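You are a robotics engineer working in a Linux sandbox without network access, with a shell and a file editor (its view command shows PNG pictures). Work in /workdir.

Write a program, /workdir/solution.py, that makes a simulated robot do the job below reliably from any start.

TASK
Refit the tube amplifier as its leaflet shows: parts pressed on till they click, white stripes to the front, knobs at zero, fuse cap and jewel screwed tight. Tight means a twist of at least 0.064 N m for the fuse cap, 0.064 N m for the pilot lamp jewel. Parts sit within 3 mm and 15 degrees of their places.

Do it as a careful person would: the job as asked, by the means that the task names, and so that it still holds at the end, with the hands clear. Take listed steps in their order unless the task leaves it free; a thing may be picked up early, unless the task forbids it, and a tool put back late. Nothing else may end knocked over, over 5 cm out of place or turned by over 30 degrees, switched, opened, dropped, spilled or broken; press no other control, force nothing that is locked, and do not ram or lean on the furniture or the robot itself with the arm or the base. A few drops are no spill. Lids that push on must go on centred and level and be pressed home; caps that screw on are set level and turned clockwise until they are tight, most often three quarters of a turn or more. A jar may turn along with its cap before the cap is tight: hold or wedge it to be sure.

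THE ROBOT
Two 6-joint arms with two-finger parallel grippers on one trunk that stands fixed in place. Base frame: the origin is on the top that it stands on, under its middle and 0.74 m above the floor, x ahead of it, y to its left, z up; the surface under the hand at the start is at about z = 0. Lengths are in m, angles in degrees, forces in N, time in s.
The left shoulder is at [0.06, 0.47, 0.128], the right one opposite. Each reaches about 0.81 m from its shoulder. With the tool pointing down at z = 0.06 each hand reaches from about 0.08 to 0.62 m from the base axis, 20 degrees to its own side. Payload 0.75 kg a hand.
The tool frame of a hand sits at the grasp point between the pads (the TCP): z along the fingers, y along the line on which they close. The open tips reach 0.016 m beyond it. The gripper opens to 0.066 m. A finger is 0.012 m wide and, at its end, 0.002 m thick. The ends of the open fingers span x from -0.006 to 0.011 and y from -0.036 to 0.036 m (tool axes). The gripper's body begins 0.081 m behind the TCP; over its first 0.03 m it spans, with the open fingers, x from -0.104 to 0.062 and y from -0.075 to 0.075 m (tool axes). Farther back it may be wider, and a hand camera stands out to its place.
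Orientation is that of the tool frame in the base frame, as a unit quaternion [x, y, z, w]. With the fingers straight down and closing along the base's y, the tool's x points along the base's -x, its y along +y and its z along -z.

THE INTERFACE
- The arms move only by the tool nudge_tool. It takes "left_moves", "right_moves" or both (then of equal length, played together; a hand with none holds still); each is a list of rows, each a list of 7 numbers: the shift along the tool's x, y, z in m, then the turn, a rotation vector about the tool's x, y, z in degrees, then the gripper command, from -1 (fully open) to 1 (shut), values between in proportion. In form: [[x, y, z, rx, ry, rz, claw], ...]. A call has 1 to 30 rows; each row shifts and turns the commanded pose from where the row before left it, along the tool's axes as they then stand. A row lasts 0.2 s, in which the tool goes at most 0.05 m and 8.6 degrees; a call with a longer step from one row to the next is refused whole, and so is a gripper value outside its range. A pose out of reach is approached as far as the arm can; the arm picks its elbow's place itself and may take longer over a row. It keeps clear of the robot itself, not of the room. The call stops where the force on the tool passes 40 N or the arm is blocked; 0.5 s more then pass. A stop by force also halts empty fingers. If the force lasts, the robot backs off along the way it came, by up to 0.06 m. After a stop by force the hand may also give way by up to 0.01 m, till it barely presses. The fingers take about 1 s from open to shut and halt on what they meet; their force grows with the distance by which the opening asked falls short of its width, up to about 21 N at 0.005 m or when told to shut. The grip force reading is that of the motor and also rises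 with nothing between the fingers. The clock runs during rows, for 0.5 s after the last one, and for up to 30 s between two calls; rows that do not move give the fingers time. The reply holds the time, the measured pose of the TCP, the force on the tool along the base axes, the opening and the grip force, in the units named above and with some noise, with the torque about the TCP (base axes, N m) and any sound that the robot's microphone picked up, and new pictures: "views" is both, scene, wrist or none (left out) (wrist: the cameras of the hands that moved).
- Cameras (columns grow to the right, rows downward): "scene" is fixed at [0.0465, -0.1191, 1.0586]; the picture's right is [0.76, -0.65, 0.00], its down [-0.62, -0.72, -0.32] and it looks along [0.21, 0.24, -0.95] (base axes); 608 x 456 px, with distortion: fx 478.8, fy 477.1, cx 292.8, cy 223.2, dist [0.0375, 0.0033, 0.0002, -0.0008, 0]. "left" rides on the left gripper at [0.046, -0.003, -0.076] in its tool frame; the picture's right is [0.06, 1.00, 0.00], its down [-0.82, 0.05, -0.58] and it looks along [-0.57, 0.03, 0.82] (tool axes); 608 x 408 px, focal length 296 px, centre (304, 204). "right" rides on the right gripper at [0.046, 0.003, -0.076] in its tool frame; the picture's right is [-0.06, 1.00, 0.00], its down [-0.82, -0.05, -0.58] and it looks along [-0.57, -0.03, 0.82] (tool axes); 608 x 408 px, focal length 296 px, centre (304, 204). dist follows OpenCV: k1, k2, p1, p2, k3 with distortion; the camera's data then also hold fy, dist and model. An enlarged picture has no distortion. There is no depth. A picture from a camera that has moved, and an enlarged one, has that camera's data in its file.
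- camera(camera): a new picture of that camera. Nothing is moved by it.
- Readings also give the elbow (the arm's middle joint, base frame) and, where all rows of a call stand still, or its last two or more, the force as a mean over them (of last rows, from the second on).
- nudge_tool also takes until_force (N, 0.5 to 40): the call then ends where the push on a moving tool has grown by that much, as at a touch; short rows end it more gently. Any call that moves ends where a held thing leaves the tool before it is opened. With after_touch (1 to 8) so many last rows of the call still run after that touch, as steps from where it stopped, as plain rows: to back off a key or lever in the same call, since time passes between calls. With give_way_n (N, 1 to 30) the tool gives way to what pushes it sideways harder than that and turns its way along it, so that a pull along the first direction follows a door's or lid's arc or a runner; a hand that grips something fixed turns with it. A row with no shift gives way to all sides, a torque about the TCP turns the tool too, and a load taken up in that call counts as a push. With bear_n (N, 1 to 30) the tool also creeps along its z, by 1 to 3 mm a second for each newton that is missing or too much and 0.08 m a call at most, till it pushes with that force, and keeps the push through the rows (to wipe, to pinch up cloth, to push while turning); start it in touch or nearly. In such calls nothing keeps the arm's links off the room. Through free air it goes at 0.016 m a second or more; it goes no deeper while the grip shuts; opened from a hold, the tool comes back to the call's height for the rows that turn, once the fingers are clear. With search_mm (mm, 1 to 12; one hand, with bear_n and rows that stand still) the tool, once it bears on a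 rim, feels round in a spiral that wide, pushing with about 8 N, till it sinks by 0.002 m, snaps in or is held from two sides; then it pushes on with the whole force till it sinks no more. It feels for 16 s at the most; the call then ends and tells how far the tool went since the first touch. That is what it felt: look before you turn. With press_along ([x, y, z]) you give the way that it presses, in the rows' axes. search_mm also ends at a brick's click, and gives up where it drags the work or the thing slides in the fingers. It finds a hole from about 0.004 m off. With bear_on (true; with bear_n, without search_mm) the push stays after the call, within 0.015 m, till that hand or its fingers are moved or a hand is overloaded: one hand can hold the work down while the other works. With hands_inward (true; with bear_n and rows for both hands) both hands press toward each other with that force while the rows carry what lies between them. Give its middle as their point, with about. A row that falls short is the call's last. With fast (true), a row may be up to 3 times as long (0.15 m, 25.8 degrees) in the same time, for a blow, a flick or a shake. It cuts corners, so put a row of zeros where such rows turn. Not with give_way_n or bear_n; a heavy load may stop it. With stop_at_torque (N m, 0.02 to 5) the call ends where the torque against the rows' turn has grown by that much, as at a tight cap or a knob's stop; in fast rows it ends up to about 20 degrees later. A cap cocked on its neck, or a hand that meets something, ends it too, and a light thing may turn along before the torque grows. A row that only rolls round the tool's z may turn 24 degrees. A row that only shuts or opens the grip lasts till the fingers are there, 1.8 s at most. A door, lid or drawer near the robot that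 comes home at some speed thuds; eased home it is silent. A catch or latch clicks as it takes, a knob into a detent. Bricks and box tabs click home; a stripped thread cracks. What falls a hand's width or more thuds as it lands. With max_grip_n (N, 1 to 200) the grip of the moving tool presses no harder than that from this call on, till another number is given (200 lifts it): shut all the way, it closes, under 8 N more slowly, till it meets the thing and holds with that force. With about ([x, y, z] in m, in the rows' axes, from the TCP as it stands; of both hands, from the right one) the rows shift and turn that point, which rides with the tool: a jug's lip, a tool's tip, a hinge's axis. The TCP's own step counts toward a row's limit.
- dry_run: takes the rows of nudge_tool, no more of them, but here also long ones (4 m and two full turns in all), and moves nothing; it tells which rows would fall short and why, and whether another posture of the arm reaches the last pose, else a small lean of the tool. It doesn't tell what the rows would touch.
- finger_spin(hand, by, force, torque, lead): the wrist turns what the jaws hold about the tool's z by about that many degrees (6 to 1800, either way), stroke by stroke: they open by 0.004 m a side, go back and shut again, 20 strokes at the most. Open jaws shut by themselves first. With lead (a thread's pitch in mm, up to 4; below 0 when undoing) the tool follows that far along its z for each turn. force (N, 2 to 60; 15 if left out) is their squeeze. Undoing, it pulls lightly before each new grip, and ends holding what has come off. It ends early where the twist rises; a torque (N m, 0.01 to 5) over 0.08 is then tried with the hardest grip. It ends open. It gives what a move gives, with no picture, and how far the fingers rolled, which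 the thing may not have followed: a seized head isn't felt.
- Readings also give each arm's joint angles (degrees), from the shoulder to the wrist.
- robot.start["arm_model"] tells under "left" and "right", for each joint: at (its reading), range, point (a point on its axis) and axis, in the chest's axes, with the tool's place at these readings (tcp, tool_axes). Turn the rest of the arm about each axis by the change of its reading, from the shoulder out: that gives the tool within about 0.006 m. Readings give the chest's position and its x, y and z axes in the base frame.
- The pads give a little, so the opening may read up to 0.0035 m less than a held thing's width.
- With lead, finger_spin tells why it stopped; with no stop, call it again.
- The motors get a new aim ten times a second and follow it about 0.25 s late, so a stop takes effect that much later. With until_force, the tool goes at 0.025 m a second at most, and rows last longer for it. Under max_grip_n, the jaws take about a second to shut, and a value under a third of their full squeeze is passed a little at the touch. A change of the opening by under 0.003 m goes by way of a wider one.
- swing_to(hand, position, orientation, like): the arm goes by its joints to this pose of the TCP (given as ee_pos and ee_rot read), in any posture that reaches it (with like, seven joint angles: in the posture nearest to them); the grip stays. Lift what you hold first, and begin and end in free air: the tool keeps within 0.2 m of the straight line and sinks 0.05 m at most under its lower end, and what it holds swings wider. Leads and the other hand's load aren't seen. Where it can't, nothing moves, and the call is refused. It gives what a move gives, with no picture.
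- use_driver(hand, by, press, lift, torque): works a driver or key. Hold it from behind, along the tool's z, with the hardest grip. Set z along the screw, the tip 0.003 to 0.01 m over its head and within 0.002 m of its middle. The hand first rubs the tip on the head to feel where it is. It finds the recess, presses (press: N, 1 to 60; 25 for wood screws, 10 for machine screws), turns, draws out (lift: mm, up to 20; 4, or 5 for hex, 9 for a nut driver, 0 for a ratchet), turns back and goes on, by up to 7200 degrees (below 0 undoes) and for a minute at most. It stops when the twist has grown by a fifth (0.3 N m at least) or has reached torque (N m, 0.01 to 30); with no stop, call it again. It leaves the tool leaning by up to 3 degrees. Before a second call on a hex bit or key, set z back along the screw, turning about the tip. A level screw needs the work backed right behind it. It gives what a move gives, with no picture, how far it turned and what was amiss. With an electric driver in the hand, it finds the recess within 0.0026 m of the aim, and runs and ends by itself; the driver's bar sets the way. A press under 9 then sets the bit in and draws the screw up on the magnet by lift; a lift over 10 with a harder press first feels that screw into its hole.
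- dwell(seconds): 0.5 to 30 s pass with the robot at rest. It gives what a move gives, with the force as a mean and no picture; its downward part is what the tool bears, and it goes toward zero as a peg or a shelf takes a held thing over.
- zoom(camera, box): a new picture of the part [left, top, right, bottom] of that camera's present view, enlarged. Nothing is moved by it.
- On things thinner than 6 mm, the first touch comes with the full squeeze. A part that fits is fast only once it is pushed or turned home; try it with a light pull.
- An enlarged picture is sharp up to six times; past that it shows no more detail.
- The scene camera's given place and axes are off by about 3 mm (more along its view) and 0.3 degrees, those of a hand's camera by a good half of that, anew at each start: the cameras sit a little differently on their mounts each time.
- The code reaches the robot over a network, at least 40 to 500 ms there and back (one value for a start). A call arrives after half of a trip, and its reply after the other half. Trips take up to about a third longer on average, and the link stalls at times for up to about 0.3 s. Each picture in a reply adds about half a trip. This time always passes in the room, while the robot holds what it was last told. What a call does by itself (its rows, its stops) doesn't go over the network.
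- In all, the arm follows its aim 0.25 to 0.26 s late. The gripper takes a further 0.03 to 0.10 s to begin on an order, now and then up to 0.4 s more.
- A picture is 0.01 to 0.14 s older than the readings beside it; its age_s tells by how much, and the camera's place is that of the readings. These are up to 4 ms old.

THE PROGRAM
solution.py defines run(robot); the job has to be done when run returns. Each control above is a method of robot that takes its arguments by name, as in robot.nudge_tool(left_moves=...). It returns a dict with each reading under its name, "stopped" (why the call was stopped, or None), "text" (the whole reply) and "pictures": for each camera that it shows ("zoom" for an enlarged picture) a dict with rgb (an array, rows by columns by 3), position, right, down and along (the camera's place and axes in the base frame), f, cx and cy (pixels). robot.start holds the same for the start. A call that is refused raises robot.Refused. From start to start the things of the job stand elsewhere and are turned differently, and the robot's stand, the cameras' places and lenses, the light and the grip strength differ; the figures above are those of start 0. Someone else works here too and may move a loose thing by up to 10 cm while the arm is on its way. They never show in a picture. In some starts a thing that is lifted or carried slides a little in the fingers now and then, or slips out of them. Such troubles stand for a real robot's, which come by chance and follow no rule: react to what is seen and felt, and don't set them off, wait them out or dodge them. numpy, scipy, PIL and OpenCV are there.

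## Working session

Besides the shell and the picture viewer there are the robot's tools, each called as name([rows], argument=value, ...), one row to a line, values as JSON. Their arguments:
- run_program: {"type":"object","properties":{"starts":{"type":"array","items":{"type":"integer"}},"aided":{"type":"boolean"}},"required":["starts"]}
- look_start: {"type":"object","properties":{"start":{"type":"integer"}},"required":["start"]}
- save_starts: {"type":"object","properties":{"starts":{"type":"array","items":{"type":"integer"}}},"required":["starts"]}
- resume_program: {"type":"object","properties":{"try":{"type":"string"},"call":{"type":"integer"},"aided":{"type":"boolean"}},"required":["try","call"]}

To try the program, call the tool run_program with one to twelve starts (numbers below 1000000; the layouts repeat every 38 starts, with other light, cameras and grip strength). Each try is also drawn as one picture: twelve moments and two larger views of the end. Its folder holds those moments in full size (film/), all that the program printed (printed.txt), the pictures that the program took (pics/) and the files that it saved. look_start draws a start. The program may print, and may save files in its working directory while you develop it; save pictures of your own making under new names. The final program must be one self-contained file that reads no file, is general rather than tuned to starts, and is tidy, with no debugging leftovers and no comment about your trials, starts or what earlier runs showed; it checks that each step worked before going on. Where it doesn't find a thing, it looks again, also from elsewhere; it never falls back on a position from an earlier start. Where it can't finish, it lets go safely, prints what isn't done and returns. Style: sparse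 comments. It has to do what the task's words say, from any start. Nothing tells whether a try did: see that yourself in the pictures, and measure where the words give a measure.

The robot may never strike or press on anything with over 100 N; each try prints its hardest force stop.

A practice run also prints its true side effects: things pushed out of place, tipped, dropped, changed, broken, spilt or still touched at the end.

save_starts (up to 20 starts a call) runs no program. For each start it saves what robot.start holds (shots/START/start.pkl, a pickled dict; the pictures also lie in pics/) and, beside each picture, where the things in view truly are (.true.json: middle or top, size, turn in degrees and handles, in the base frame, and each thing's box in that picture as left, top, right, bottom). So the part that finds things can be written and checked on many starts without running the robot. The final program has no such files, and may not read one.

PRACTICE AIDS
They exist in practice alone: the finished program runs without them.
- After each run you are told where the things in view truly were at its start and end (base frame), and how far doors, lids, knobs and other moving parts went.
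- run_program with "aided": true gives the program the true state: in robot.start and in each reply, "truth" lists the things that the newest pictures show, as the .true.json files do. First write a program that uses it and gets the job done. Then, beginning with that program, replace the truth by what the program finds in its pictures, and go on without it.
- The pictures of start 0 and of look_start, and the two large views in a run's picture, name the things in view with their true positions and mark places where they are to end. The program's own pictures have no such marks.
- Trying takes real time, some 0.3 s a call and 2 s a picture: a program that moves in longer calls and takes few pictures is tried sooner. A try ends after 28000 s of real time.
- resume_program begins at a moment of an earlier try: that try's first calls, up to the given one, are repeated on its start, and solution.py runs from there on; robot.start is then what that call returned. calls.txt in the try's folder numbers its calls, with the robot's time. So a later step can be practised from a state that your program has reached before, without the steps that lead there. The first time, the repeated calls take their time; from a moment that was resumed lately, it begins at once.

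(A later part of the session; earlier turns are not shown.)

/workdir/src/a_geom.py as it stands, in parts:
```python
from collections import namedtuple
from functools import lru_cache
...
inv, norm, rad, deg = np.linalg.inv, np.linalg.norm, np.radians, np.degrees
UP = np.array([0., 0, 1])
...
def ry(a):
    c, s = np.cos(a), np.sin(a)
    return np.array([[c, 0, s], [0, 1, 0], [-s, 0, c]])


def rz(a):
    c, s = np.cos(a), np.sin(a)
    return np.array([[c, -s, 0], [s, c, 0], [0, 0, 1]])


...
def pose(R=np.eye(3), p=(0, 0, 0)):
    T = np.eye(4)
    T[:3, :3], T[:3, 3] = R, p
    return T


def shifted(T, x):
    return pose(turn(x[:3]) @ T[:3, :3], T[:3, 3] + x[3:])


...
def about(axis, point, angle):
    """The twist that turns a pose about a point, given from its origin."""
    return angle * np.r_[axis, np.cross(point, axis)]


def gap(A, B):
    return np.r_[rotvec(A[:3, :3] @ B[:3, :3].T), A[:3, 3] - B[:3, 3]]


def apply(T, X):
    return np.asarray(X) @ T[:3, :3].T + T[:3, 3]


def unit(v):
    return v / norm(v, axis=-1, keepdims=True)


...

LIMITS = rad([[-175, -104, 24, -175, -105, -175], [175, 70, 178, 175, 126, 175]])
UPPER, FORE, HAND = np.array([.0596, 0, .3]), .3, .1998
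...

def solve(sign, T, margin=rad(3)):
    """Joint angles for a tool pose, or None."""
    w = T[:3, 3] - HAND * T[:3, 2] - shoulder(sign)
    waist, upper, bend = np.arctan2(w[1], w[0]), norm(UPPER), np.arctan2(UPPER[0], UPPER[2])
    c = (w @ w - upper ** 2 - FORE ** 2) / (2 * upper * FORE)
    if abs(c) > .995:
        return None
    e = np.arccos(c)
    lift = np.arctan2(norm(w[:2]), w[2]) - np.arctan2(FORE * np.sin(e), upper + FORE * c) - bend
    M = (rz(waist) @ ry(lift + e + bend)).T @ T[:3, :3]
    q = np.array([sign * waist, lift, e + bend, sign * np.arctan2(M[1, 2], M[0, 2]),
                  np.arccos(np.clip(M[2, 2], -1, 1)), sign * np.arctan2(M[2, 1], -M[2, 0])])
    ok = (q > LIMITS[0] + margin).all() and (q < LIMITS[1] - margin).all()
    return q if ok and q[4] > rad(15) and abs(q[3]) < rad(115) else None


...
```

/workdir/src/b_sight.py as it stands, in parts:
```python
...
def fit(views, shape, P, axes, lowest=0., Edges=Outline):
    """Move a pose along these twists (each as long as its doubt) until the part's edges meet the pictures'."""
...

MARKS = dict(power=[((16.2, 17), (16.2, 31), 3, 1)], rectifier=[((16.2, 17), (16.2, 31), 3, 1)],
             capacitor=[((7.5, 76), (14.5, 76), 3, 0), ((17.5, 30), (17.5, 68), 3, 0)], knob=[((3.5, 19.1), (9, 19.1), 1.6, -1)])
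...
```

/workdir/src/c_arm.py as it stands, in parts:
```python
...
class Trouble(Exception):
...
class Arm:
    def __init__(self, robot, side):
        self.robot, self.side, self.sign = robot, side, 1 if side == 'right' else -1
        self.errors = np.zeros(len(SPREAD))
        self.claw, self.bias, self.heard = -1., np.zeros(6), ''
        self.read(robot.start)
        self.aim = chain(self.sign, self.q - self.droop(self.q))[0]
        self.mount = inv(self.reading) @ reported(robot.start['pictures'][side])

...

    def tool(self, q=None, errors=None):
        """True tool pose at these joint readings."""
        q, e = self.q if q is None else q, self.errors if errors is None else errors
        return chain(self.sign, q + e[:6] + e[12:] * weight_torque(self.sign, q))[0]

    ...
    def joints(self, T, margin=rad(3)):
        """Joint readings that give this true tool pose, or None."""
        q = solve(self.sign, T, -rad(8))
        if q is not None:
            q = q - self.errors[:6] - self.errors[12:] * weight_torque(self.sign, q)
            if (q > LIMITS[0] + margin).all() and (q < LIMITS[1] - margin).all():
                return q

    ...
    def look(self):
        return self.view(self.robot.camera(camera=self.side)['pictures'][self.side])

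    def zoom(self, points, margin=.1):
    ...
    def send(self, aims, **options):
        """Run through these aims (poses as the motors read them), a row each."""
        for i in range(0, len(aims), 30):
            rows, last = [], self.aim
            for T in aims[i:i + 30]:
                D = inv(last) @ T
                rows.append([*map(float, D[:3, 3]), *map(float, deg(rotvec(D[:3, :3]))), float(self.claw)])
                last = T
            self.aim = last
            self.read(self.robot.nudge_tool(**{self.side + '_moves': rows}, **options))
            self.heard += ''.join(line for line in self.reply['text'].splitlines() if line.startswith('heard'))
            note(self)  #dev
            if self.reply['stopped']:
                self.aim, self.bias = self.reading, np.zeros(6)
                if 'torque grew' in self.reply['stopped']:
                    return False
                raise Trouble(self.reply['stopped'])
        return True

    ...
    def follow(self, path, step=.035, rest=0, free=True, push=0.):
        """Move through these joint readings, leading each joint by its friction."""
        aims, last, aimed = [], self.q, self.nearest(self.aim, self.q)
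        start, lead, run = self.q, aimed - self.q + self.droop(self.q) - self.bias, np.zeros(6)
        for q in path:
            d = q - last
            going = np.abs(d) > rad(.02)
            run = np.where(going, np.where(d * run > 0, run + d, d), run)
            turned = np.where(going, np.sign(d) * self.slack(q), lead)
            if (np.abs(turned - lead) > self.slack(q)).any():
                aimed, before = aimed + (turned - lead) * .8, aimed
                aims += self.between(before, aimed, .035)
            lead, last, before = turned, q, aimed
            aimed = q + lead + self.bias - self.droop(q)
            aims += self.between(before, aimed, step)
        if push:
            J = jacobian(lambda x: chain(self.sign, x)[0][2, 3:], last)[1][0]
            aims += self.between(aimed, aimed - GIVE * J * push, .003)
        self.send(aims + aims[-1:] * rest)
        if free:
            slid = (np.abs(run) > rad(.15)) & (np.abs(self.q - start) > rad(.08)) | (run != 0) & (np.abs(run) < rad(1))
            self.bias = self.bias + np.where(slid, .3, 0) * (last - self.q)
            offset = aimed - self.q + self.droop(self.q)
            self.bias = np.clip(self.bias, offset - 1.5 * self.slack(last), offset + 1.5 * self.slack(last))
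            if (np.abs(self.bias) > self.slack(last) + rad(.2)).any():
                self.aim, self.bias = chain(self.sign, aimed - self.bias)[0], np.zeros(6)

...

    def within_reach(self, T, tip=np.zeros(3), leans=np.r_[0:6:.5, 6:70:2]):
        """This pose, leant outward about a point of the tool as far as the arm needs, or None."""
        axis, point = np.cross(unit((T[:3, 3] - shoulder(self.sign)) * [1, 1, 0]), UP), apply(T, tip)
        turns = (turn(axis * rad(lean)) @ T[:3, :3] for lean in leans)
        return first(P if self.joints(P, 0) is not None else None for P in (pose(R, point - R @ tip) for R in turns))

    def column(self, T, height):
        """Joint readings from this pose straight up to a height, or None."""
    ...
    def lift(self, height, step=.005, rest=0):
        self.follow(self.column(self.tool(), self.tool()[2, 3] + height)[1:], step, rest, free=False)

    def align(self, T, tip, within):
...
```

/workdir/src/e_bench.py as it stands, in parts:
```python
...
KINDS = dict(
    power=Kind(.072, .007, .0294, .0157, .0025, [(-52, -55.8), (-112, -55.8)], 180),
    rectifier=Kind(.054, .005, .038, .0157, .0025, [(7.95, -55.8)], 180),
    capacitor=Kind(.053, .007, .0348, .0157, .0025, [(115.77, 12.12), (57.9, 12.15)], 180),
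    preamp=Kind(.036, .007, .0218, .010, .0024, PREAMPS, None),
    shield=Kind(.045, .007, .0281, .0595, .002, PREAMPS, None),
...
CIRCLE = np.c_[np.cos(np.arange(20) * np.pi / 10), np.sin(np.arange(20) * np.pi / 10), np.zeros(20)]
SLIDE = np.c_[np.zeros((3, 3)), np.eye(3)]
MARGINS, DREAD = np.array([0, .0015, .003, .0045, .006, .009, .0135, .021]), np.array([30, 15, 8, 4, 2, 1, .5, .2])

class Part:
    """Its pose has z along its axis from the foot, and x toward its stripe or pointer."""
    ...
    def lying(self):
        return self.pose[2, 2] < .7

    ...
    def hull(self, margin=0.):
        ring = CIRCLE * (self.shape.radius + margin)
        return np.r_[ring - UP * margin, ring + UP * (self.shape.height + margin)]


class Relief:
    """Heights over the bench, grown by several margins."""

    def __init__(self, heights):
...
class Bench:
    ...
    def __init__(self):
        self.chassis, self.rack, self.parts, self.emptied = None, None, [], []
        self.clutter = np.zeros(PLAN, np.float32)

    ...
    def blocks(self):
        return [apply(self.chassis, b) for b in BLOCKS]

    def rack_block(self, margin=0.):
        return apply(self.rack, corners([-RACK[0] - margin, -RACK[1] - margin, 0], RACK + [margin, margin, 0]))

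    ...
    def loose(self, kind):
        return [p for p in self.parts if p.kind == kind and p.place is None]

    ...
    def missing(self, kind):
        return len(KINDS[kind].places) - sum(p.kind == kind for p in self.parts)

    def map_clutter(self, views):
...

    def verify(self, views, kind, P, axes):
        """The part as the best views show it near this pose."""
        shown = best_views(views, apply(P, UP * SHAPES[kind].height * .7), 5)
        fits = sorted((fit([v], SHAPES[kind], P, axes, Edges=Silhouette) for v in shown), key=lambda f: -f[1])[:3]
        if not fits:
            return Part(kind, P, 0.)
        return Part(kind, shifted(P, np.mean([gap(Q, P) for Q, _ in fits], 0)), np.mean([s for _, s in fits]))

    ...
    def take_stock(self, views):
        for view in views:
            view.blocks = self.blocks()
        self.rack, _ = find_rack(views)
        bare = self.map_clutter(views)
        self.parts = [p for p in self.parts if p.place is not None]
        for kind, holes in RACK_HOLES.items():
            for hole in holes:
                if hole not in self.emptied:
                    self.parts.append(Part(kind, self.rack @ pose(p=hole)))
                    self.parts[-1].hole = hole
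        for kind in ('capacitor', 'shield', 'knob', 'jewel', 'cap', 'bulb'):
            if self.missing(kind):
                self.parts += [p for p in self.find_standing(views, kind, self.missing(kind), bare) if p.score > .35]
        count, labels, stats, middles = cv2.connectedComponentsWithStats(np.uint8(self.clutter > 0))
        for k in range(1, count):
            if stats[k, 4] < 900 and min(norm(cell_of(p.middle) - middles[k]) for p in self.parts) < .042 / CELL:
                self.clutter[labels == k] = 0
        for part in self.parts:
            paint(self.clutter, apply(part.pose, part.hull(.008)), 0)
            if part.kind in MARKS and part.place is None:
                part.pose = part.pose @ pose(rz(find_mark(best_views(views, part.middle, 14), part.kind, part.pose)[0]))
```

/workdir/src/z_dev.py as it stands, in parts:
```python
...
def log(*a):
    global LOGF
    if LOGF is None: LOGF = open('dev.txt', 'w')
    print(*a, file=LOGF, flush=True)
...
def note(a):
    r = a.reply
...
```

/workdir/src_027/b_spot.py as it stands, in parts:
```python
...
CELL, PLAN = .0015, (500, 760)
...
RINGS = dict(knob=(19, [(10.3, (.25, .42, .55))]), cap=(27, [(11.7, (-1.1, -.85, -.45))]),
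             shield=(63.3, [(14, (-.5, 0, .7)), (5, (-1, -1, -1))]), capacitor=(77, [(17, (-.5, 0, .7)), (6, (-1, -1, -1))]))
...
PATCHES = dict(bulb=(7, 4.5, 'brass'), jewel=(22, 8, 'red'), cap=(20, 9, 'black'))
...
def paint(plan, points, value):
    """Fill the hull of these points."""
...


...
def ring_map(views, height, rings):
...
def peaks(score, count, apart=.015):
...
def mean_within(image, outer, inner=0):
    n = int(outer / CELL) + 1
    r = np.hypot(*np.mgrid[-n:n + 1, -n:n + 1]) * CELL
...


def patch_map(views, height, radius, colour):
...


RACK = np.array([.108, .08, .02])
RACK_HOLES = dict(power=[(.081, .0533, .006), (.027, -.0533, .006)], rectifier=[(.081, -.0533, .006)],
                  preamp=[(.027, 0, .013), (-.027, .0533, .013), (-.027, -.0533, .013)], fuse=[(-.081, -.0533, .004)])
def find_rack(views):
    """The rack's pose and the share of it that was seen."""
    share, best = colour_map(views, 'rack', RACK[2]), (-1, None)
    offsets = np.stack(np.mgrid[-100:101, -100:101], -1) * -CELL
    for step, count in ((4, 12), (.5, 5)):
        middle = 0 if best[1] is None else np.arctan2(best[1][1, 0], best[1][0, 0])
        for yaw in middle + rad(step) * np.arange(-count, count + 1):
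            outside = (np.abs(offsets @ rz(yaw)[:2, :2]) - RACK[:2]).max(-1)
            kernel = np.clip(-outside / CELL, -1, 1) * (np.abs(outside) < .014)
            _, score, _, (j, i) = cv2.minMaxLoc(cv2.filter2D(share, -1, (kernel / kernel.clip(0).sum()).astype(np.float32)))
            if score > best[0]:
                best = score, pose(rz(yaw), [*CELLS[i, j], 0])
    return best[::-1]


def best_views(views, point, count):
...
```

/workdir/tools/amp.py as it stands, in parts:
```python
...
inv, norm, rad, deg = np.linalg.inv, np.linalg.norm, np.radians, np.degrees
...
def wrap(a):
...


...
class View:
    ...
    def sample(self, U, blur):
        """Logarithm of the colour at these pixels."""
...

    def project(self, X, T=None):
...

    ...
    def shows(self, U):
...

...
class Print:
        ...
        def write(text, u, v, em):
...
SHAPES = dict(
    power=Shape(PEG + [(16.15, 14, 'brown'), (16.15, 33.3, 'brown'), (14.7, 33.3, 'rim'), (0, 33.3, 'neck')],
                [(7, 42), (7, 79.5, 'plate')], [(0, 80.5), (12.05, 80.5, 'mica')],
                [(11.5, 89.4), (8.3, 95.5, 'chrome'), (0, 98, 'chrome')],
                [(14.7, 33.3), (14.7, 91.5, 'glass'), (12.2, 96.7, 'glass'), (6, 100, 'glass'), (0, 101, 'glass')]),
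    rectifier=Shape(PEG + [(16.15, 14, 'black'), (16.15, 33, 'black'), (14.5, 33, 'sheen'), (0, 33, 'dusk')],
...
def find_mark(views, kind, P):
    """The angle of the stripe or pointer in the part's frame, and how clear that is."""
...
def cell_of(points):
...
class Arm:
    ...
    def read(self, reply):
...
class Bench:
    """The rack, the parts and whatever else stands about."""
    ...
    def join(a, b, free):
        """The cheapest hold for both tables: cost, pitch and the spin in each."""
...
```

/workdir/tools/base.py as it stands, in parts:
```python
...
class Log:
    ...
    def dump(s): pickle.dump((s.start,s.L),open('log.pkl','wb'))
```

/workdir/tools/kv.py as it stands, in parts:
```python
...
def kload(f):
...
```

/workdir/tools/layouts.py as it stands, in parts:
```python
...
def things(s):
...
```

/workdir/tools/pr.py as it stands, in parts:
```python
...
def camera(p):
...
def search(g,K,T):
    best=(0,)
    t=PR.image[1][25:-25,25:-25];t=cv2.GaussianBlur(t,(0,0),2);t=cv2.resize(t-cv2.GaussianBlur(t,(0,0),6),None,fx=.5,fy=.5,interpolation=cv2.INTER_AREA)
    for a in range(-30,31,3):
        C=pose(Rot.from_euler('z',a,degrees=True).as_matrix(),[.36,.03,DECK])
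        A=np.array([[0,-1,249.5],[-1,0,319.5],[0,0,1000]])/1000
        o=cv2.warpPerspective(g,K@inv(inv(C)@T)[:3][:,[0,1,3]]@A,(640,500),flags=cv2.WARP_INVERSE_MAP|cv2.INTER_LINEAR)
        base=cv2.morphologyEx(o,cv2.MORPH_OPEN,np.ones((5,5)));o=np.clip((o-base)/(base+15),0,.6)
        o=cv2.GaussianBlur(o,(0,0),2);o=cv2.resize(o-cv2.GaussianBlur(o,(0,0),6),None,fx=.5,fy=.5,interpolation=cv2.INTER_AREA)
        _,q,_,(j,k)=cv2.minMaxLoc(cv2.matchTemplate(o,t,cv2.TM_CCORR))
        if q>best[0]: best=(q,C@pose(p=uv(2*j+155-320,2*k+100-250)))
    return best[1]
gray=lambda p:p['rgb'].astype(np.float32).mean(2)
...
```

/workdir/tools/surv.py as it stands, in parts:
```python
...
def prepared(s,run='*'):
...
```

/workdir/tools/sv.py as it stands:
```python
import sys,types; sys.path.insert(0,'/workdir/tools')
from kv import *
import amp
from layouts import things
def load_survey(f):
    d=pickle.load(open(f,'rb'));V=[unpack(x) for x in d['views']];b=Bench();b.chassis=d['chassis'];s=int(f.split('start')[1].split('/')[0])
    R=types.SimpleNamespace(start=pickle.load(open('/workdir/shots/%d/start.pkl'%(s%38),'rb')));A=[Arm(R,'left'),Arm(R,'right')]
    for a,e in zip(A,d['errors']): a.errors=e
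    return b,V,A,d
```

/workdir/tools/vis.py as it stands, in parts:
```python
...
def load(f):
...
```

```bash
cd /workdir; grep -c "pnp None" runs/029_*/dev.txt | tr '\n' ' '; grep -h -A12 "===== knob 4" runs/029_start11[46]/dev.txt | cut -c1-120; python tools/kv.py 4 .8 $(ls runs/029_start114/k*knob* | tail -4) $(ls runs/029_start116/k*knob* | tail -4); grep -h "check knob" runs/029_*/dev.txt | awk '{for(i=1;i<=NF;i++) if($i=="mark") printf "%s ",$(i+1)}'
```

```text
runs/029_start114/dev.txt:0 runs/029_start115/dev.txt:1 runs/029_start116/dev.txt:2 runs/029_start117/dev.txt:1 runs/029_start118/dev.txt:1 runs/029_start119/dev.txt:0 runs/029_start120/dev.txt:1 runs/029_start121/dev.txt:4 runs/029_start122/dev.txt:3 runs/029_start123/dev.txt:1 runs/029_start124/dev.txt:2 runs/029_start125/dev.txt:2 ===== knob 4 right cost 7.1 pitch 8 [ 0.43 -0.12  0.  ] stage t 1606
examine knob [ 0.39  0.09 -0.23  1.19] score 0.81
grip knob w 20.4 [ 0.07 -0.04 -0.07  0.28  0.4  -1.06]
refit [ 0.13 -0.37  0.77 -0.34  0.15  0.19] wide 0.63 score 0.63
hover [-0.16 -0.23  0.29 -0.03 -0.38 -1.15]
set down short 3.6
===== knob 4 left cost 2.5 pitch 8 [0.16 0.   0.  ]  t 1640
examine knob [ 0.31 -0.27 -0.47  0.95] score 0.76
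grip knob w 20.4 [ 0.12 -0.03  0.11 -0.11  0.6  -1.69]
pnp [ 0.04 -0.28  0.06]
refit [ 0.   -0.84  0.4  -0.13 -0.21 -0.09] wide 0.67 score 0.68
pnp [-0.07 -0.39  0.12]
refit [ 0.13 -0.13  0.31 -0.   -0.04 -0.08] wide 0.68 score 0.68
hover [ 0.06 -0.2  -0.31 -0.09 -0.1   0.02]
plunge 0 aim [0. 0.] at [-0.03 -0.33] depth 7.1 
press 0 0.1 
press 5 -1.0 
press 10 -1.5 
press 15 -1.6 
--
===== knob 4 right cost 7.1 pitch 8 [ 0.43 -0.17  0.  ] stage t 1822
examine knob [ 4.67 -0.54  0.16  0.02] score 0.78
grip knob w 19.9 [-0.11  0.17 -0.27 -0.26 -0.01 -0.  ]
refit [-0.37 -0.44 -0.64 -0.22  0.66  0.3 ] wide 0.64 score 0.64
hover [ 0.03 -0.03  0.01 -1.01 -0.15  1.1 ]
set down short 4.4
===== knob 4 left cost 2.5 pitch 8 [0.16 0.   0.  ]  t 1866
examine knob [ 0.39  1.76 -1.02  1.39] score 0.78
grip knob w 20.2 [-0.16  0.45  0.4  -0.62  0.48 -1.62]
pnp [ 0.46 -0.44 -0.06]
refit [ 0.02 -0.64  0.01  0.12  0.23 -0.03] wide 0.67 score 0.67
pnp [ 0.26 -0.24  0.11]
refit [-0.06 -0.04  0.02  0.02  0.02 -0.06] wide 0.68 score 0.68
hover [-0.09 -0.2   0.14  0.25  0.16 -1.83]
plunge 0 aim [0. 0.] at [ 0.95 -1.39] depth 2.4 
press 0 0.1 
press 5 -0.9 
press 10 -1.2 
press 15 -1.2 
1 1 1 -1 -8 -6 -0 8 1 -7 0 1 2 -0 -1 1 1 3 -1 -2 1 6 1 1 1 0 2 2 1 -1 -1 -7 1 1 -1 -0 -2 -1 -1 1 -1 1 1 -2 -4 0 1 2 -0 0 1 2 2 -1 3 
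```

View /workdir/tmp/a.png

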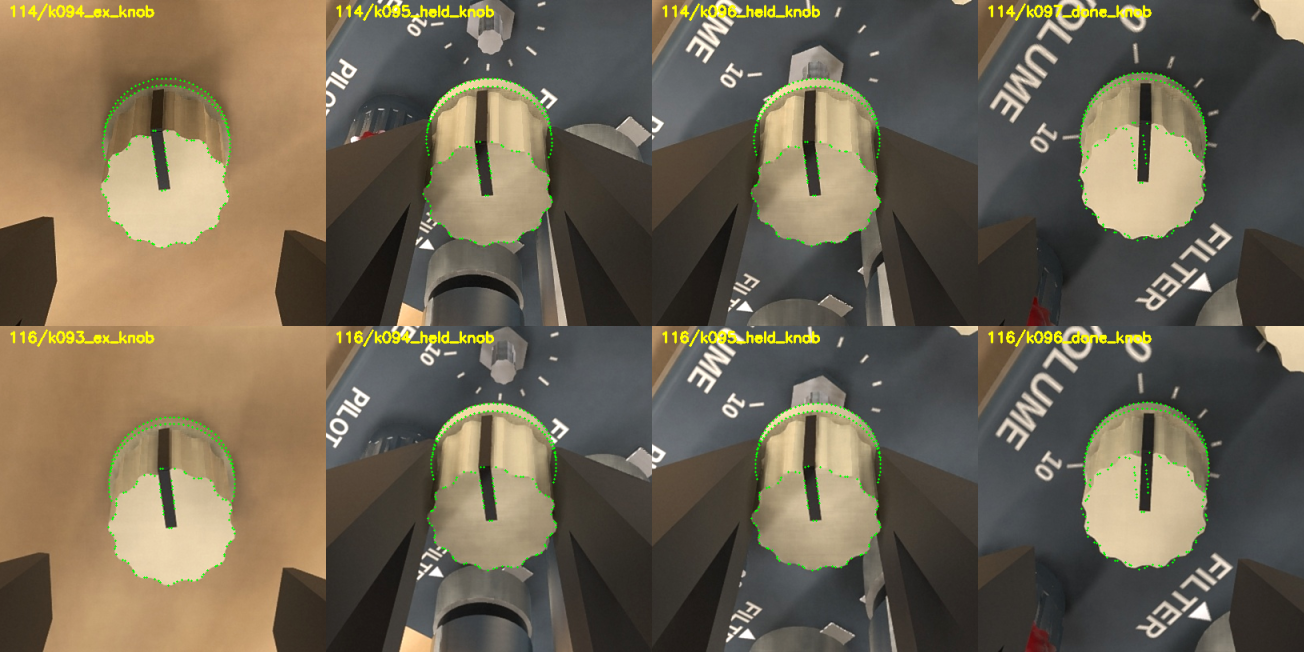

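```bash
cd /workdir; python - <<'E'
import sys; sys.path.insert(0,'tools')
from kv import *
import re
R=[]
for D in sorted(glob.glob('runs/029_*')):
    fs=sorted(glob.glob(D+'/k*knob*'));txt=open(D+'/dev.txt').read()
    F=[re.findall(r'press (\d+)',b)[-1] for b in txt.split('=====') if 'check knob' in b];n=0
    for i,f in enumerate(fs):
        if 'done' in f:
            v,d=kload(f);m=deg(wrap(find_mark([v],'knob',d['P'])[0]));G=pickle.load(open(fs[i-1],'rb'))['P']
            y=G[:3,:3].T@[0,1,0];R.append(((deg(np.arctan2(y[1],y[0]))+15)%30-15,m,int(F[n])));n+=1
R=np.array(sorted(R));print(' '.join('%.0f:%.0f(%d)'%tuple(r) for r in R))
E
```

```text
-12:1(5) -11:1(5) -11:1(5) -11:-1(0) -11:1(5) -11:1(5) -10:3(0) -10:1(0) -10:1(0) -10:-1(5) -10:-4(0) -10:1(0) -10:1(0) -10:-6(5) -10:-7(20) -9:1(5) -9:-1(0) -9:-1(5) -9:-0(5) -9:-8(20) -9:-2(0) -9:1(0) -9:0(5) -8:-2(0) -1:1(0) -1:1(5) -0:-0(5) -0:-7(15) 0:1(0) 0:-1(5) 0:1(5) 0:1(5) 0:1(5) 0:1(5) 0:1(0) 1:0(0) 1:2(5) 2:-0(0) 8:2(0) 8:3(0) 9:2(5) 9:8(5) 9:2(5) 9:6(5) 9:2(10) 9:2(5) 10:-1(5) 11:-1(5) 11:-2(5) 11:-1(5) 11:-1(0) 11:0(5) 11:-1(5) 12:0(5) 13:-1(0)
```

```bash
cd /workdir; cp -r src src_029; python - <<'E'
import re
def sub(f,a,b,n=1):
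    s=open(f).read(); assert s.count(a)>=1,(f,a); open(f,'w').write(s.replace(a,b) if n==0 else s.replace(a,b,n))
g='src/a_geom.py'
sub(g,"LIMITS = rad([[-175, -104, 24, -175, -105, -175], [175, 70, 178, 175, 126, 175]])","LIMITS = rad([[-175, -104, 24, -118, 12, -175], [175, 70, 178, 118, 126, 175]])")
sub(g,"def solve(sign, T, margin=rad(3)):","def solve(sign, T):")
sub(g,'''    q = np.array([sign * waist, lift, e + bend, sign * np.arctan2(M[1, 2], M[0, 2]),
                  np.arccos(np.clip(M[2, 2], -1, 1)), sign * np.arctan2(M[2, 1], -M[2, 0])])
    ok = (q > LIMITS[0] + margin).all() and (q < LIMITS[1] - margin).all()
    return q if ok and q[4] > rad(15) and abs(q[3]) < rad(115) else None
''','''    return np.array([sign * waist, lift, e + bend, sign * np.arctan2(M[1, 2], M[0, 2]),
                     np.arccos(np.clip(M[2, 2], -1, 1)), sign * np.arctan2(M[2, 1], -M[2, 0])])
''')
c='src/c_arm.py'
sub(c,"solve(self.sign, T, -rad(8))","solve(self.sign, T)")
sub(c,"self.claw, self.bias, self.heard = -1., np.zeros(6), ''","self.claw, self.bias = -1., np.zeros(6)\n        self.sounds, self.knock = [], None")
sub(c,'''            self.heard += ''.join(line for line in self.reply['text'].splitlines() if line.startswith('heard'))
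            note(self)  #dev
''','''            self.listen(self.reply)
            note(self, aims[i:i + 30])  #dev
''')
sub(c,'''    def tool(self, q=None''','''    def listen(self, reply):
        for line in reply['text'].splitlines():
            sounds = re.findall('snap|pop', line) if line.startswith('heard') else []
            self.sounds += sounds
            if 'pop' in sounds:
                self.knock = self.tool()

    def tool(self, q=None''')
sub(c,'''        return self.view(self.robot.camera(camera=self.side)['pictures'][self.side])
''','''        reply = self.robot.camera(camera=self.side)
        dev_text(reply)  #dev
        return self.view(reply['pictures'][self.side])
''')
sub(c,"leans=np.r_[0:6:.5, 6:70:2]):","leans=sorted(np.r_[-30:-6:2, -6:6:.5, 6:70:2], key=abs)):")
sub(c,"leant outward about","leant about")
sub(c,'''        self.follow(self.column(self.tool(), self.tool()[2, 3] + height)[1:], step, rest, free=False)
''','''        path = self.column(self.tool(), self.tool()[2, 3] + height)
        if path is None:
            raise Trouble('out of reach')
        self.follow(path[1:], step, rest, free=False)
''')
sub(c,"        self.send(aims + aims[-1:] * rest)\n","        self.send(aims + aims[-1:] * rest)\n        dev_goal(self, last, free)  #dev\n")
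sub(g,"from collections import namedtuple","import re\nfrom collections import namedtuple")
b='src/b_sight.py'
s=open(b).read();i=s.index("MARKS = dict(")
s=s[:i]+'''# Radius and height (mm) of the ends of a part's stripe, its width, and whether it is lighter or darker (0: either).
MARKS = dict(power=((16.2, 17), (16.2, 31), 3, 1), rectifier=((16.2, 17), (16.2, 31), 3, 1),
             capacitor=((7.5, 76), (14.5, 76), 3.2, 0), knob=((3.5, 19.1), (9, 19.1), 1.6, -1))


def find_mark(views, kind, P):
    """The angle of the stripe or pointer in the part's frame, and how clear that is."""
    low, high, width, polarity = MARKS[kind]
    angles, total = rad(np.arange(360)), np.zeros(360)
    out, (r, h) = np.c_[np.cos(angles), np.sin(angles), 0 * angles], np.linspace(low, high, 12).T / 1000
    X, across = r[:, None, None] * out + h[:, None, None] * UP, np.cross(UP, out) * width / 1000
    for view in views:
        eye = apply(inv(P), view.T[:3, 3])
        size = width / 1000 * view.K[0, 0] / norm(eye - X.mean((0, 1)))
        strips = lambda blur, *offsets: np.array([view.sample(view.project(apply(P, X + k * across)), blur * size) for k in offsets])
        if polarity:
            left, middle, right = strips(.25, -1.1, 0, 1.1).mean(-1) * polarity
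            ridge = np.percentile(np.clip(middle - np.maximum(left, right), 0, None), 35, axis=0)
        else:
            steps = norm(np.diff(strips(.05, -1.1, -.72, -.28, .28, .72, 1.1).reshape(6, 3, 4, 360, 3).mean(2), axis=0), axis=-1)
            ridge = .3 * np.log1p(steps[[1, 3]] / (.02 + steps[[0, 4]] + steps[2])).mean((0, 1)) * 2
        if low[0] == high[0]:
            ridge *= np.clip((unit(eye[:2] - r[0] * out[:, :2]) * out[:, :2]).sum(1) * 5 - .5, 0, 1)
        total += ridge * (view.shows(view.project(apply(P, X))).mean(0) > .65)
    best = total.argmax()
    off = wrap(angles - angles[best])
    weight = (np.abs(off) < rad(14)) * np.maximum(total - (total[best] + np.median(total)) / 2, 1e-9)
    return angles[best] + weight @ off / weight.sum(), total[best] - total[np.abs(off) > rad(25)].max()
'''
s=s.replace(".3 * np.log1p(steps[[1, 3]] / (.02 + steps[[0, 4]] + steps[2])).mean((0, 1)) * 2",".6 * np.log1p(steps[[1, 3]] / (.02 + steps[[0, 4]] + steps[2])).mean((0, 1))")
open(b,'w').write(s)

e='src/e_bench.py'
sub(e,'''SLIDE = np.c_''','''# Height and half length of what shows best of a part that is mostly clear glass.
CORES = dict(bulb=(.006, .006), fuse=(.003, .004), preamp=(.032, .018))
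SLIDE = np.c_''')
sub(e,'''        return np.r_[ring - UP * margin, ring + UP * (self.shape.height + margin)]
''','''        return np.r_[ring - UP * margin, ring + UP * (self.shape.height + margin)]

    def distance(self, points):
        X, half = apply(inv(self.pose), points), self.shape.height / 2
        return np.hypot((norm(X[:, :2], axis=1) - self.shape.radius).clip(0), (np.abs(X[:, 2] - half) - half).clip(0)).min()
''')
sub(e,"        self.chassis, self.rack, self.parts, self.emptied = None, None, [], []\n","        self.chassis, self.rack = None, None\n        self.parts, self.emptied, self.mistaken = [], [], []\n")
s=open(e).read();i=s.index("    def verify(self");j=s.index("        count, labels, stats")
s=s[:i]+'''    def doubts(self, part):
        """How often a close look has not found such a part at this pose."""
        return sum(p.kind == part.kind and p.lying == part.lying and norm(p.middle - part.middle) < .015 for p in self.mistaken)

    def verify(self, views, kind, P, count=5):
        """The part as the best views show it near this pose."""
        part = Part(kind, P, 0.)
        axes = [*.003 * SLIDE[:2]] + [about(UP, part.middle - P[:3, 3], .15)] * part.lying
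        fits = [fit([v], part.shape, P, axes, Edges=Silhouette) for v in best_views(views, apply(P, UP * part.shape.height * .7), count)]
        if fits:
            fits = sorted(fits, key=lambda f: -f[1])[:3]
            part.pose = shifted(P, np.mean([gap(Q, P) for Q, _ in fits], 0))
            part.score = np.mean([s for _, s in fits]) - .12 * self.doubts(part)
        return part

    def unclaimed(self):
        free = paint(np.ones(PLAN, np.float32), self.blocks()[0], 0)
        for part in self.parts:
            paint(free, apply(part.pose, part.hull(.002)), 0)
        return free

    def find_standing(self, views, kind, bare):
        free = self.unclaimed()
        if kind != 'capacitor':
            free *= paint(np.clip(1.6 * mean_within(bare, .03, .02), 0, 1), self.rack_block(), 0)
        if kind in RINGS:
            free *= ring_map(views, *RINGS[kind])
        if kind in PATCHES:
            free *= patch_map(views, *PATCHES[kind]).clip(0)
        for strength, spot in peaks(free, self.missing(kind) + 2):
            racked = (np.abs(apply(inv(self.rack), [*spot, 0])) < RACK).all()
            part = self.verify(views, kind, pose(p=[*spot, .006 * racked]))
            part.hole = tuple(spot) if racked else None
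            part.score += .3 * strength - .15
            yield part

    def find_stray(self, views, kind, bare):
        """Try the part, standing and lying, on each unexplained patch of its size."""
        shape, free = SHAPES[kind], paint(self.unclaimed(), self.rack_block(.002), 0)
        core, half = CORES.get(kind, (shape.height / 2,) * 2)
        thing, half = ~bare * free, np.hypot(half, .7 * shape.radius)
        fill = (mean_within(thing, half) + mean_within(thing, .8 * shape.radius)) / 2 - mean_within(thing, half + .014, half + .006)
        if kind == 'bulb':
            fill = patch_map(views, 5, 4.5, 'brass') * free
        for _, spot in peaks(fill, self.missing(kind) + 5, .03):
            poses = [pose(rz(a) @ ry(np.pi / 2), [*spot, shape.radius]) @ pose(p=-core * UP) for a in rad(np.arange(0, 360, 20))]
            P = max((self.verify(views, kind, P, 2) for P in poses), key=lambda p: p.score).pose
            yield from (self.verify(views, kind, Q) for Q in (P, pose(p=[*spot, 0])))

    def adopt(self, found, least):
        for part in sorted(found, key=lambda p: -p.score):
            if part.score > least and self.missing(part.kind) and all(p.distance(part.middle[None]) > .002 for p in self.parts):
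                self.parts.append(part)

    def take_stock(self, views):
        for view in views:
            view.blocks = self.blocks()
        self.rack = find_rack(views)
        bare = self.map_clutter(views)
        known = [self.verify(views, p.kind, p.pose) for p in self.parts if p.place is None and p.hole is None]
        self.parts = [p for p in self.parts if p.place is not None]
        for kind, holes in RACK_HOLES.items():
            for hole in holes:
                part = Part(kind, self.rack @ pose(p=hole))
                part.hole = hole
                if hole not in self.emptied and self.doubts(part) < 2:
                    self.parts.append(part)
        self.adopt(known, SURE)
        for kind in ('capacitor', 'shield', 'knob', 'jewel', 'cap', 'bulb'):
            if self.missing(kind):
                known += self.find_standing(views, kind, bare)
                self.adopt(known, SURE)
        for kind in filter(self.missing, KINDS):
            known += self.find_stray(views, kind, bare)
        dev_found(known)  #dev
        self.adopt(known, .3)
'''+s[j:]
s=s.replace("if part.kind in MARKS and part.place is None:","if part.kind in MARKS and part.place is None and not part.lying:")
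s=s.replace("MARGINS, DREAD =","SURE = .55\nMARGINS, DREAD =")
s=s.replace("return self.pose[2, 2] < .7","return bool(self.pose[2, 2] < .7)")
open(e,'w').write(s)
sub('src/b_spot.py','''    """The rack's pose and the share of it that was seen."""\n''','')
sub('src/b_spot.py',"return best[::-1]","return best[1]")
E
cat >> src/z_dev.py <<'E'
def dev_found(known):
    global FOUND
    FOUND = known
def dev_text(reply):
    if 'heard' in reply['text']: log('  !! camera heard', reply['text'][:200])
def dev_goal(a, q, free): pass
E
sh tools/mk.sh; cat > tmp/s1.py <<'E'
import sys; sys.path.insert(0,'/workdir/tools')
from sv import *
for f in sys.argv[1:]:
    t0=time.process_time();b,V,A,d=load_survey(f);b.take_stock(V);s=int(f.split('start')[1].split('/')[0])
    pickle.dump((b.chassis,b.rack,b.clutter,[p.__dict__|dict(shape=None,spec=None) for p in b.parts],d['errors']),open('tmp/bench%d.pkl'%s,'wb'))
    txt='%d miss %s min '%(s,[k for k in KINDS if b.missing(k)])+' '.join('%.2f'%min([p.score for p in b.loose(k)]+[9]) for k in('capacitor','shield','knob','jewel','cap','bulb'))
    txt+=' false %s'%max([('%.2f'%p.score,p.kind,p.lying) for p in amp.FOUND if p not in b.parts])[:3].__repr__()
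    txt+=' lying '+' '.join('%s%s'%(p.kind,np.round(p.middle[:2],3)) for p in b.parts if p.lying)+' marks'
    for p in b.loose('capacitor'):
        T=[t for t in things(s%38) if 'capac' in t['name'] and norm(np.array(t['centre'][:2])-p.pose[:2,3])<.02]
        if T: txt+=' %.0f'%deg(wrap(np.arctan2(p.pose[1,0],p.pose[0,0])-rad(T[0]['yaw']-90)))
    print(txt,'%.0fs'%(time.process_time()-t0),flush=True)
E
nproc; ls runs/029_*/k001_survey.pkl | xargs -P4 -n3 python tmp/s1.py
```

```text
2
114 miss [] min 0.63 0.70 0.65 0.64 0.65 0.65 false ('0.33', 'capacitor', False) lying  marks 2 -0 28s
117 miss [] min 0.62 0.67 0.61 0.62 0.62 0.64 false ('0.39', 'jewel', False) lying  marks 7 -2 28s
120 miss [] min 0.60 0.61 0.65 0.67 0.60 0.38 false ('0.40', 'jewel', False) lying bulb[ 0.47 -0.34] marks -1 1 32s
123 miss [] min 0.62 0.68 0.62 0.71 0.58 0.56 false ('0.49', 'bulb', False) lying bulb[0.33 0.41] marks -0 1 32s
118 miss [] min 0.66 0.71 0.66 0.66 0.61 0.66 false ('0.37', 'jewel', False) lying  marks -1 -3 25s
115 miss [] min 0.66 0.63 0.69 0.71 0.59 0.53 false ('0.44', 'bulb', False) lying  marks -127 4 30s
124 miss [] min 0.55 0.67 0.65 0.64 0.70 0.60 false ('0.33', 'knob', False) lying  marks -2 -4 25s
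121 miss [] min 0.62 0.71 0.66 0.66 0.65 0.51 false ('0.41', 'jewel', False) lying  marks -1 -5 29s
119 miss [] min 0.67 0.65 0.64 0.63 0.65 0.47 false ('0.45', 'bulb', False) lying  marks -3 1 29s
116 miss [] min 0.58 0.65 0.63 0.68 0.64 0.61 false ('0.39', 'jewel', False) lying  marks -2 -1 25s
122 miss [] min 0.63 0.63 0.64 0.63 0.66 0.63 false ('0.39', 'jewel', False) lying  marks -2 2 25s
125 miss [] min 0.64 0.62 0.67 0.68 0.63 0.44 false ('0.38', 'bulb', False) lying bulb[0.26 0.27] marks 1 -0 29s
```

```bash
cd /workdir; cat > tmp/s2.py <<'E'
import sys; sys.path.insert(0,'/workdir/tools')
from sv import *
import surv
for a in sys.argv[1:]:
    s=int(a)
    if s>100: b,V,A,d=load_survey('runs/029_start%d/k001_survey.pkl'%s)
    else: d=surv.prepared(s);V=[v for v in d['views'] if v.side!='scene' or d['ok']];b=Bench();b.chassis=d['chassis']
    for v in V: v.blocks=b.blocks()
    b.rack=find_rack(V);free=paint(b.unclaimed(),b.rack_block(.002),0);bare=b.map_clutter(V)
    fill=patch_map(V,5,4.5,'brass')*free;txt='%d'%s;sur=mean_within(bare,.03,.02)
    for st,spot in peaks(fill,3,.03):
        poses=[pose(rz(a)@ry(np.pi/2),[*spot,.0062])@pose(p=-.006*UP) for a in rad(np.arange(0,360,20))]
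        L=b.verify(V,'bulb',max((b.verify(V,'bulb',P,2) for P in poses),key=lambda p:p.score).pose);S=b.verify(V,'bulb',pose(p=[*spot,0]))
        j,i=np.int32(cell_of(spot))
        txt+=' | %s st%.2f b%.1f S%.2f L%.2f'%(np.round(spot,2),st,sur[i,j],S.score,L.score)
    print(txt,flush=True)
E
echo 114 115 116 117 118 119 120 121 122 123 124 125 44 47 49 13 16 23 | xargs -P2 -n9 python tmp/s2.py | sort -n
```

```text
13 | [0.45 0.42] st0.82 b1.0 S0.52 L0.43 | [ 0.61 -0.38] st0.39 b0.0 S0.28 L0.30 | [ 0.46 -0.32] st0.35 b1.0 S0.25 L0.34
16 | [0.5  0.18] st0.89 b1.0 S0.56 L0.43 | [ 0.47 -0.28] st0.43 b1.0 S0.27 L0.34 | [ 0.72 -0.31] st0.38 b0.0 S0.23 L0.24
23 | [0.22 0.34] st0.80 b1.0 S0.53 L0.38 | [ 0.63 -0.38] st0.32 b0.0 S0.29 L0.40 | [ 0.47 -0.32] st0.25 b1.0 S0.33 L0.32
44 | [0.18 0.21] st0.52 b1.0 S0.28 L0.21 | [ 0.62 -0.37] st0.34 b-0.0 S0.24 L0.32 | [ 0.47 -0.32] st0.34 b0.9 S0.26 L0.37
47 | [0.33 0.4 ] st0.91 b0.8 S0.40 L0.58 | [ 0.47 -0.32] st0.30 b0.9 S0.32 L0.41 | [ 0.62 -0.37] st0.28 b0.0 S0.27 L0.27
49 | [0.27 0.27] st0.94 b0.8 S0.33 L0.50 | [ 0.72 -0.41] st0.33 b0.0 S-0.01 L0.11 | [ 0.41 -0.4 ] st0.31 b0.2 S0.16 L0.31
114 | [0.53 0.46] st0.88 b1.0 S0.54 L0.46 | [ 0.47 -0.28] st0.34 b0.9 S0.28 L0.34 | [ 0.4  -0.35] st0.29 b0.0 S0.23 L0.30
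115 | [0.14 0.13] st0.80 b1.0 S0.44 L0.39 | [0.29 0.61] st0.74 b0.0 S0.24 L0.39 | [ 0.47 -0.37] st0.35 b0.9 S0.29 L0.36
116 | [0.27 0.34] st0.83 b1.0 S0.51 L0.36 | [ 0.4  -0.38] st0.37 b0.0 S0.29 L0.38 | [ 0.47 -0.32] st0.36 b0.9 S0.28 L0.37
117 | [0.51 0.45] st0.88 b1.0 S0.52 L0.46 | [ 0.4 -0.4] st0.36 b0.1 S0.19 L0.36 | [ 0.47 -0.32] st0.35 b0.9 S0.27 L0.38
118 | [0.49 0.42] st0.89 b1.0 S0.54 L0.44 | [ 0.62 -0.37] st0.43 b0.0 S0.25 L0.36 | [ 0.46 -0.2 ] st0.35 b1.0 S0.24 L0.33
119 | [0.5  0.44] st0.42 b1.0 S0.47 L0.36 | [ 0.48 -0.28] st0.35 b0.9 S0.26 L0.37 | [ 0.41 -0.35] st0.32 b0.2 S0.22 L0.37
120 | [0.18 0.21] st0.59 b1.0 S0.32 L0.24 | [ 0.47 -0.32] st0.36 b0.9 S0.30 L0.38 | [ 0.41 -0.41] st0.31 b0.3 S0.22 L0.33
121 | [0.36 0.4 ] st0.90 b1.0 S0.39 L0.29 | [ 0.4 -0.4] st0.44 b0.0 S0.28 L0.37 | [ 0.47 -0.32] st0.36 b0.9 S0.29 L0.35
122 | [0.56 0.35] st0.82 b1.0 S0.54 L0.40 | [ 0.47 -0.32] st0.38 b0.9 S0.27 L0.36 | [ 0.41 -0.4 ] st0.27 b0.2 S0.23 L0.23
123 | [0.33 0.4 ] st0.91 b0.8 S0.36 L0.56 | [ 0.62 -0.37] st0.48 b0.0 S0.23 L0.32 | [ 0.39 -0.38] st0.41 b0.0 S0.27 L0.33
124 | [0.6  0.35] st0.60 b1.0 S0.57 L0.58 | [ 0.4 -0.4] st0.36 b0.0 S0.26 L0.37 | [ 0.47 -0.31] st0.32 b0.9 S0.28 L0.36
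125 | [0.27 0.27] st0.93 b0.8 S0.27 L0.44 | [ 0.63 -0.36] st0.56 b0.0 S0.26 L0.34 | [ 0.41 -0.4 ] st0.39 b0.1 S0.26 L0.37
```

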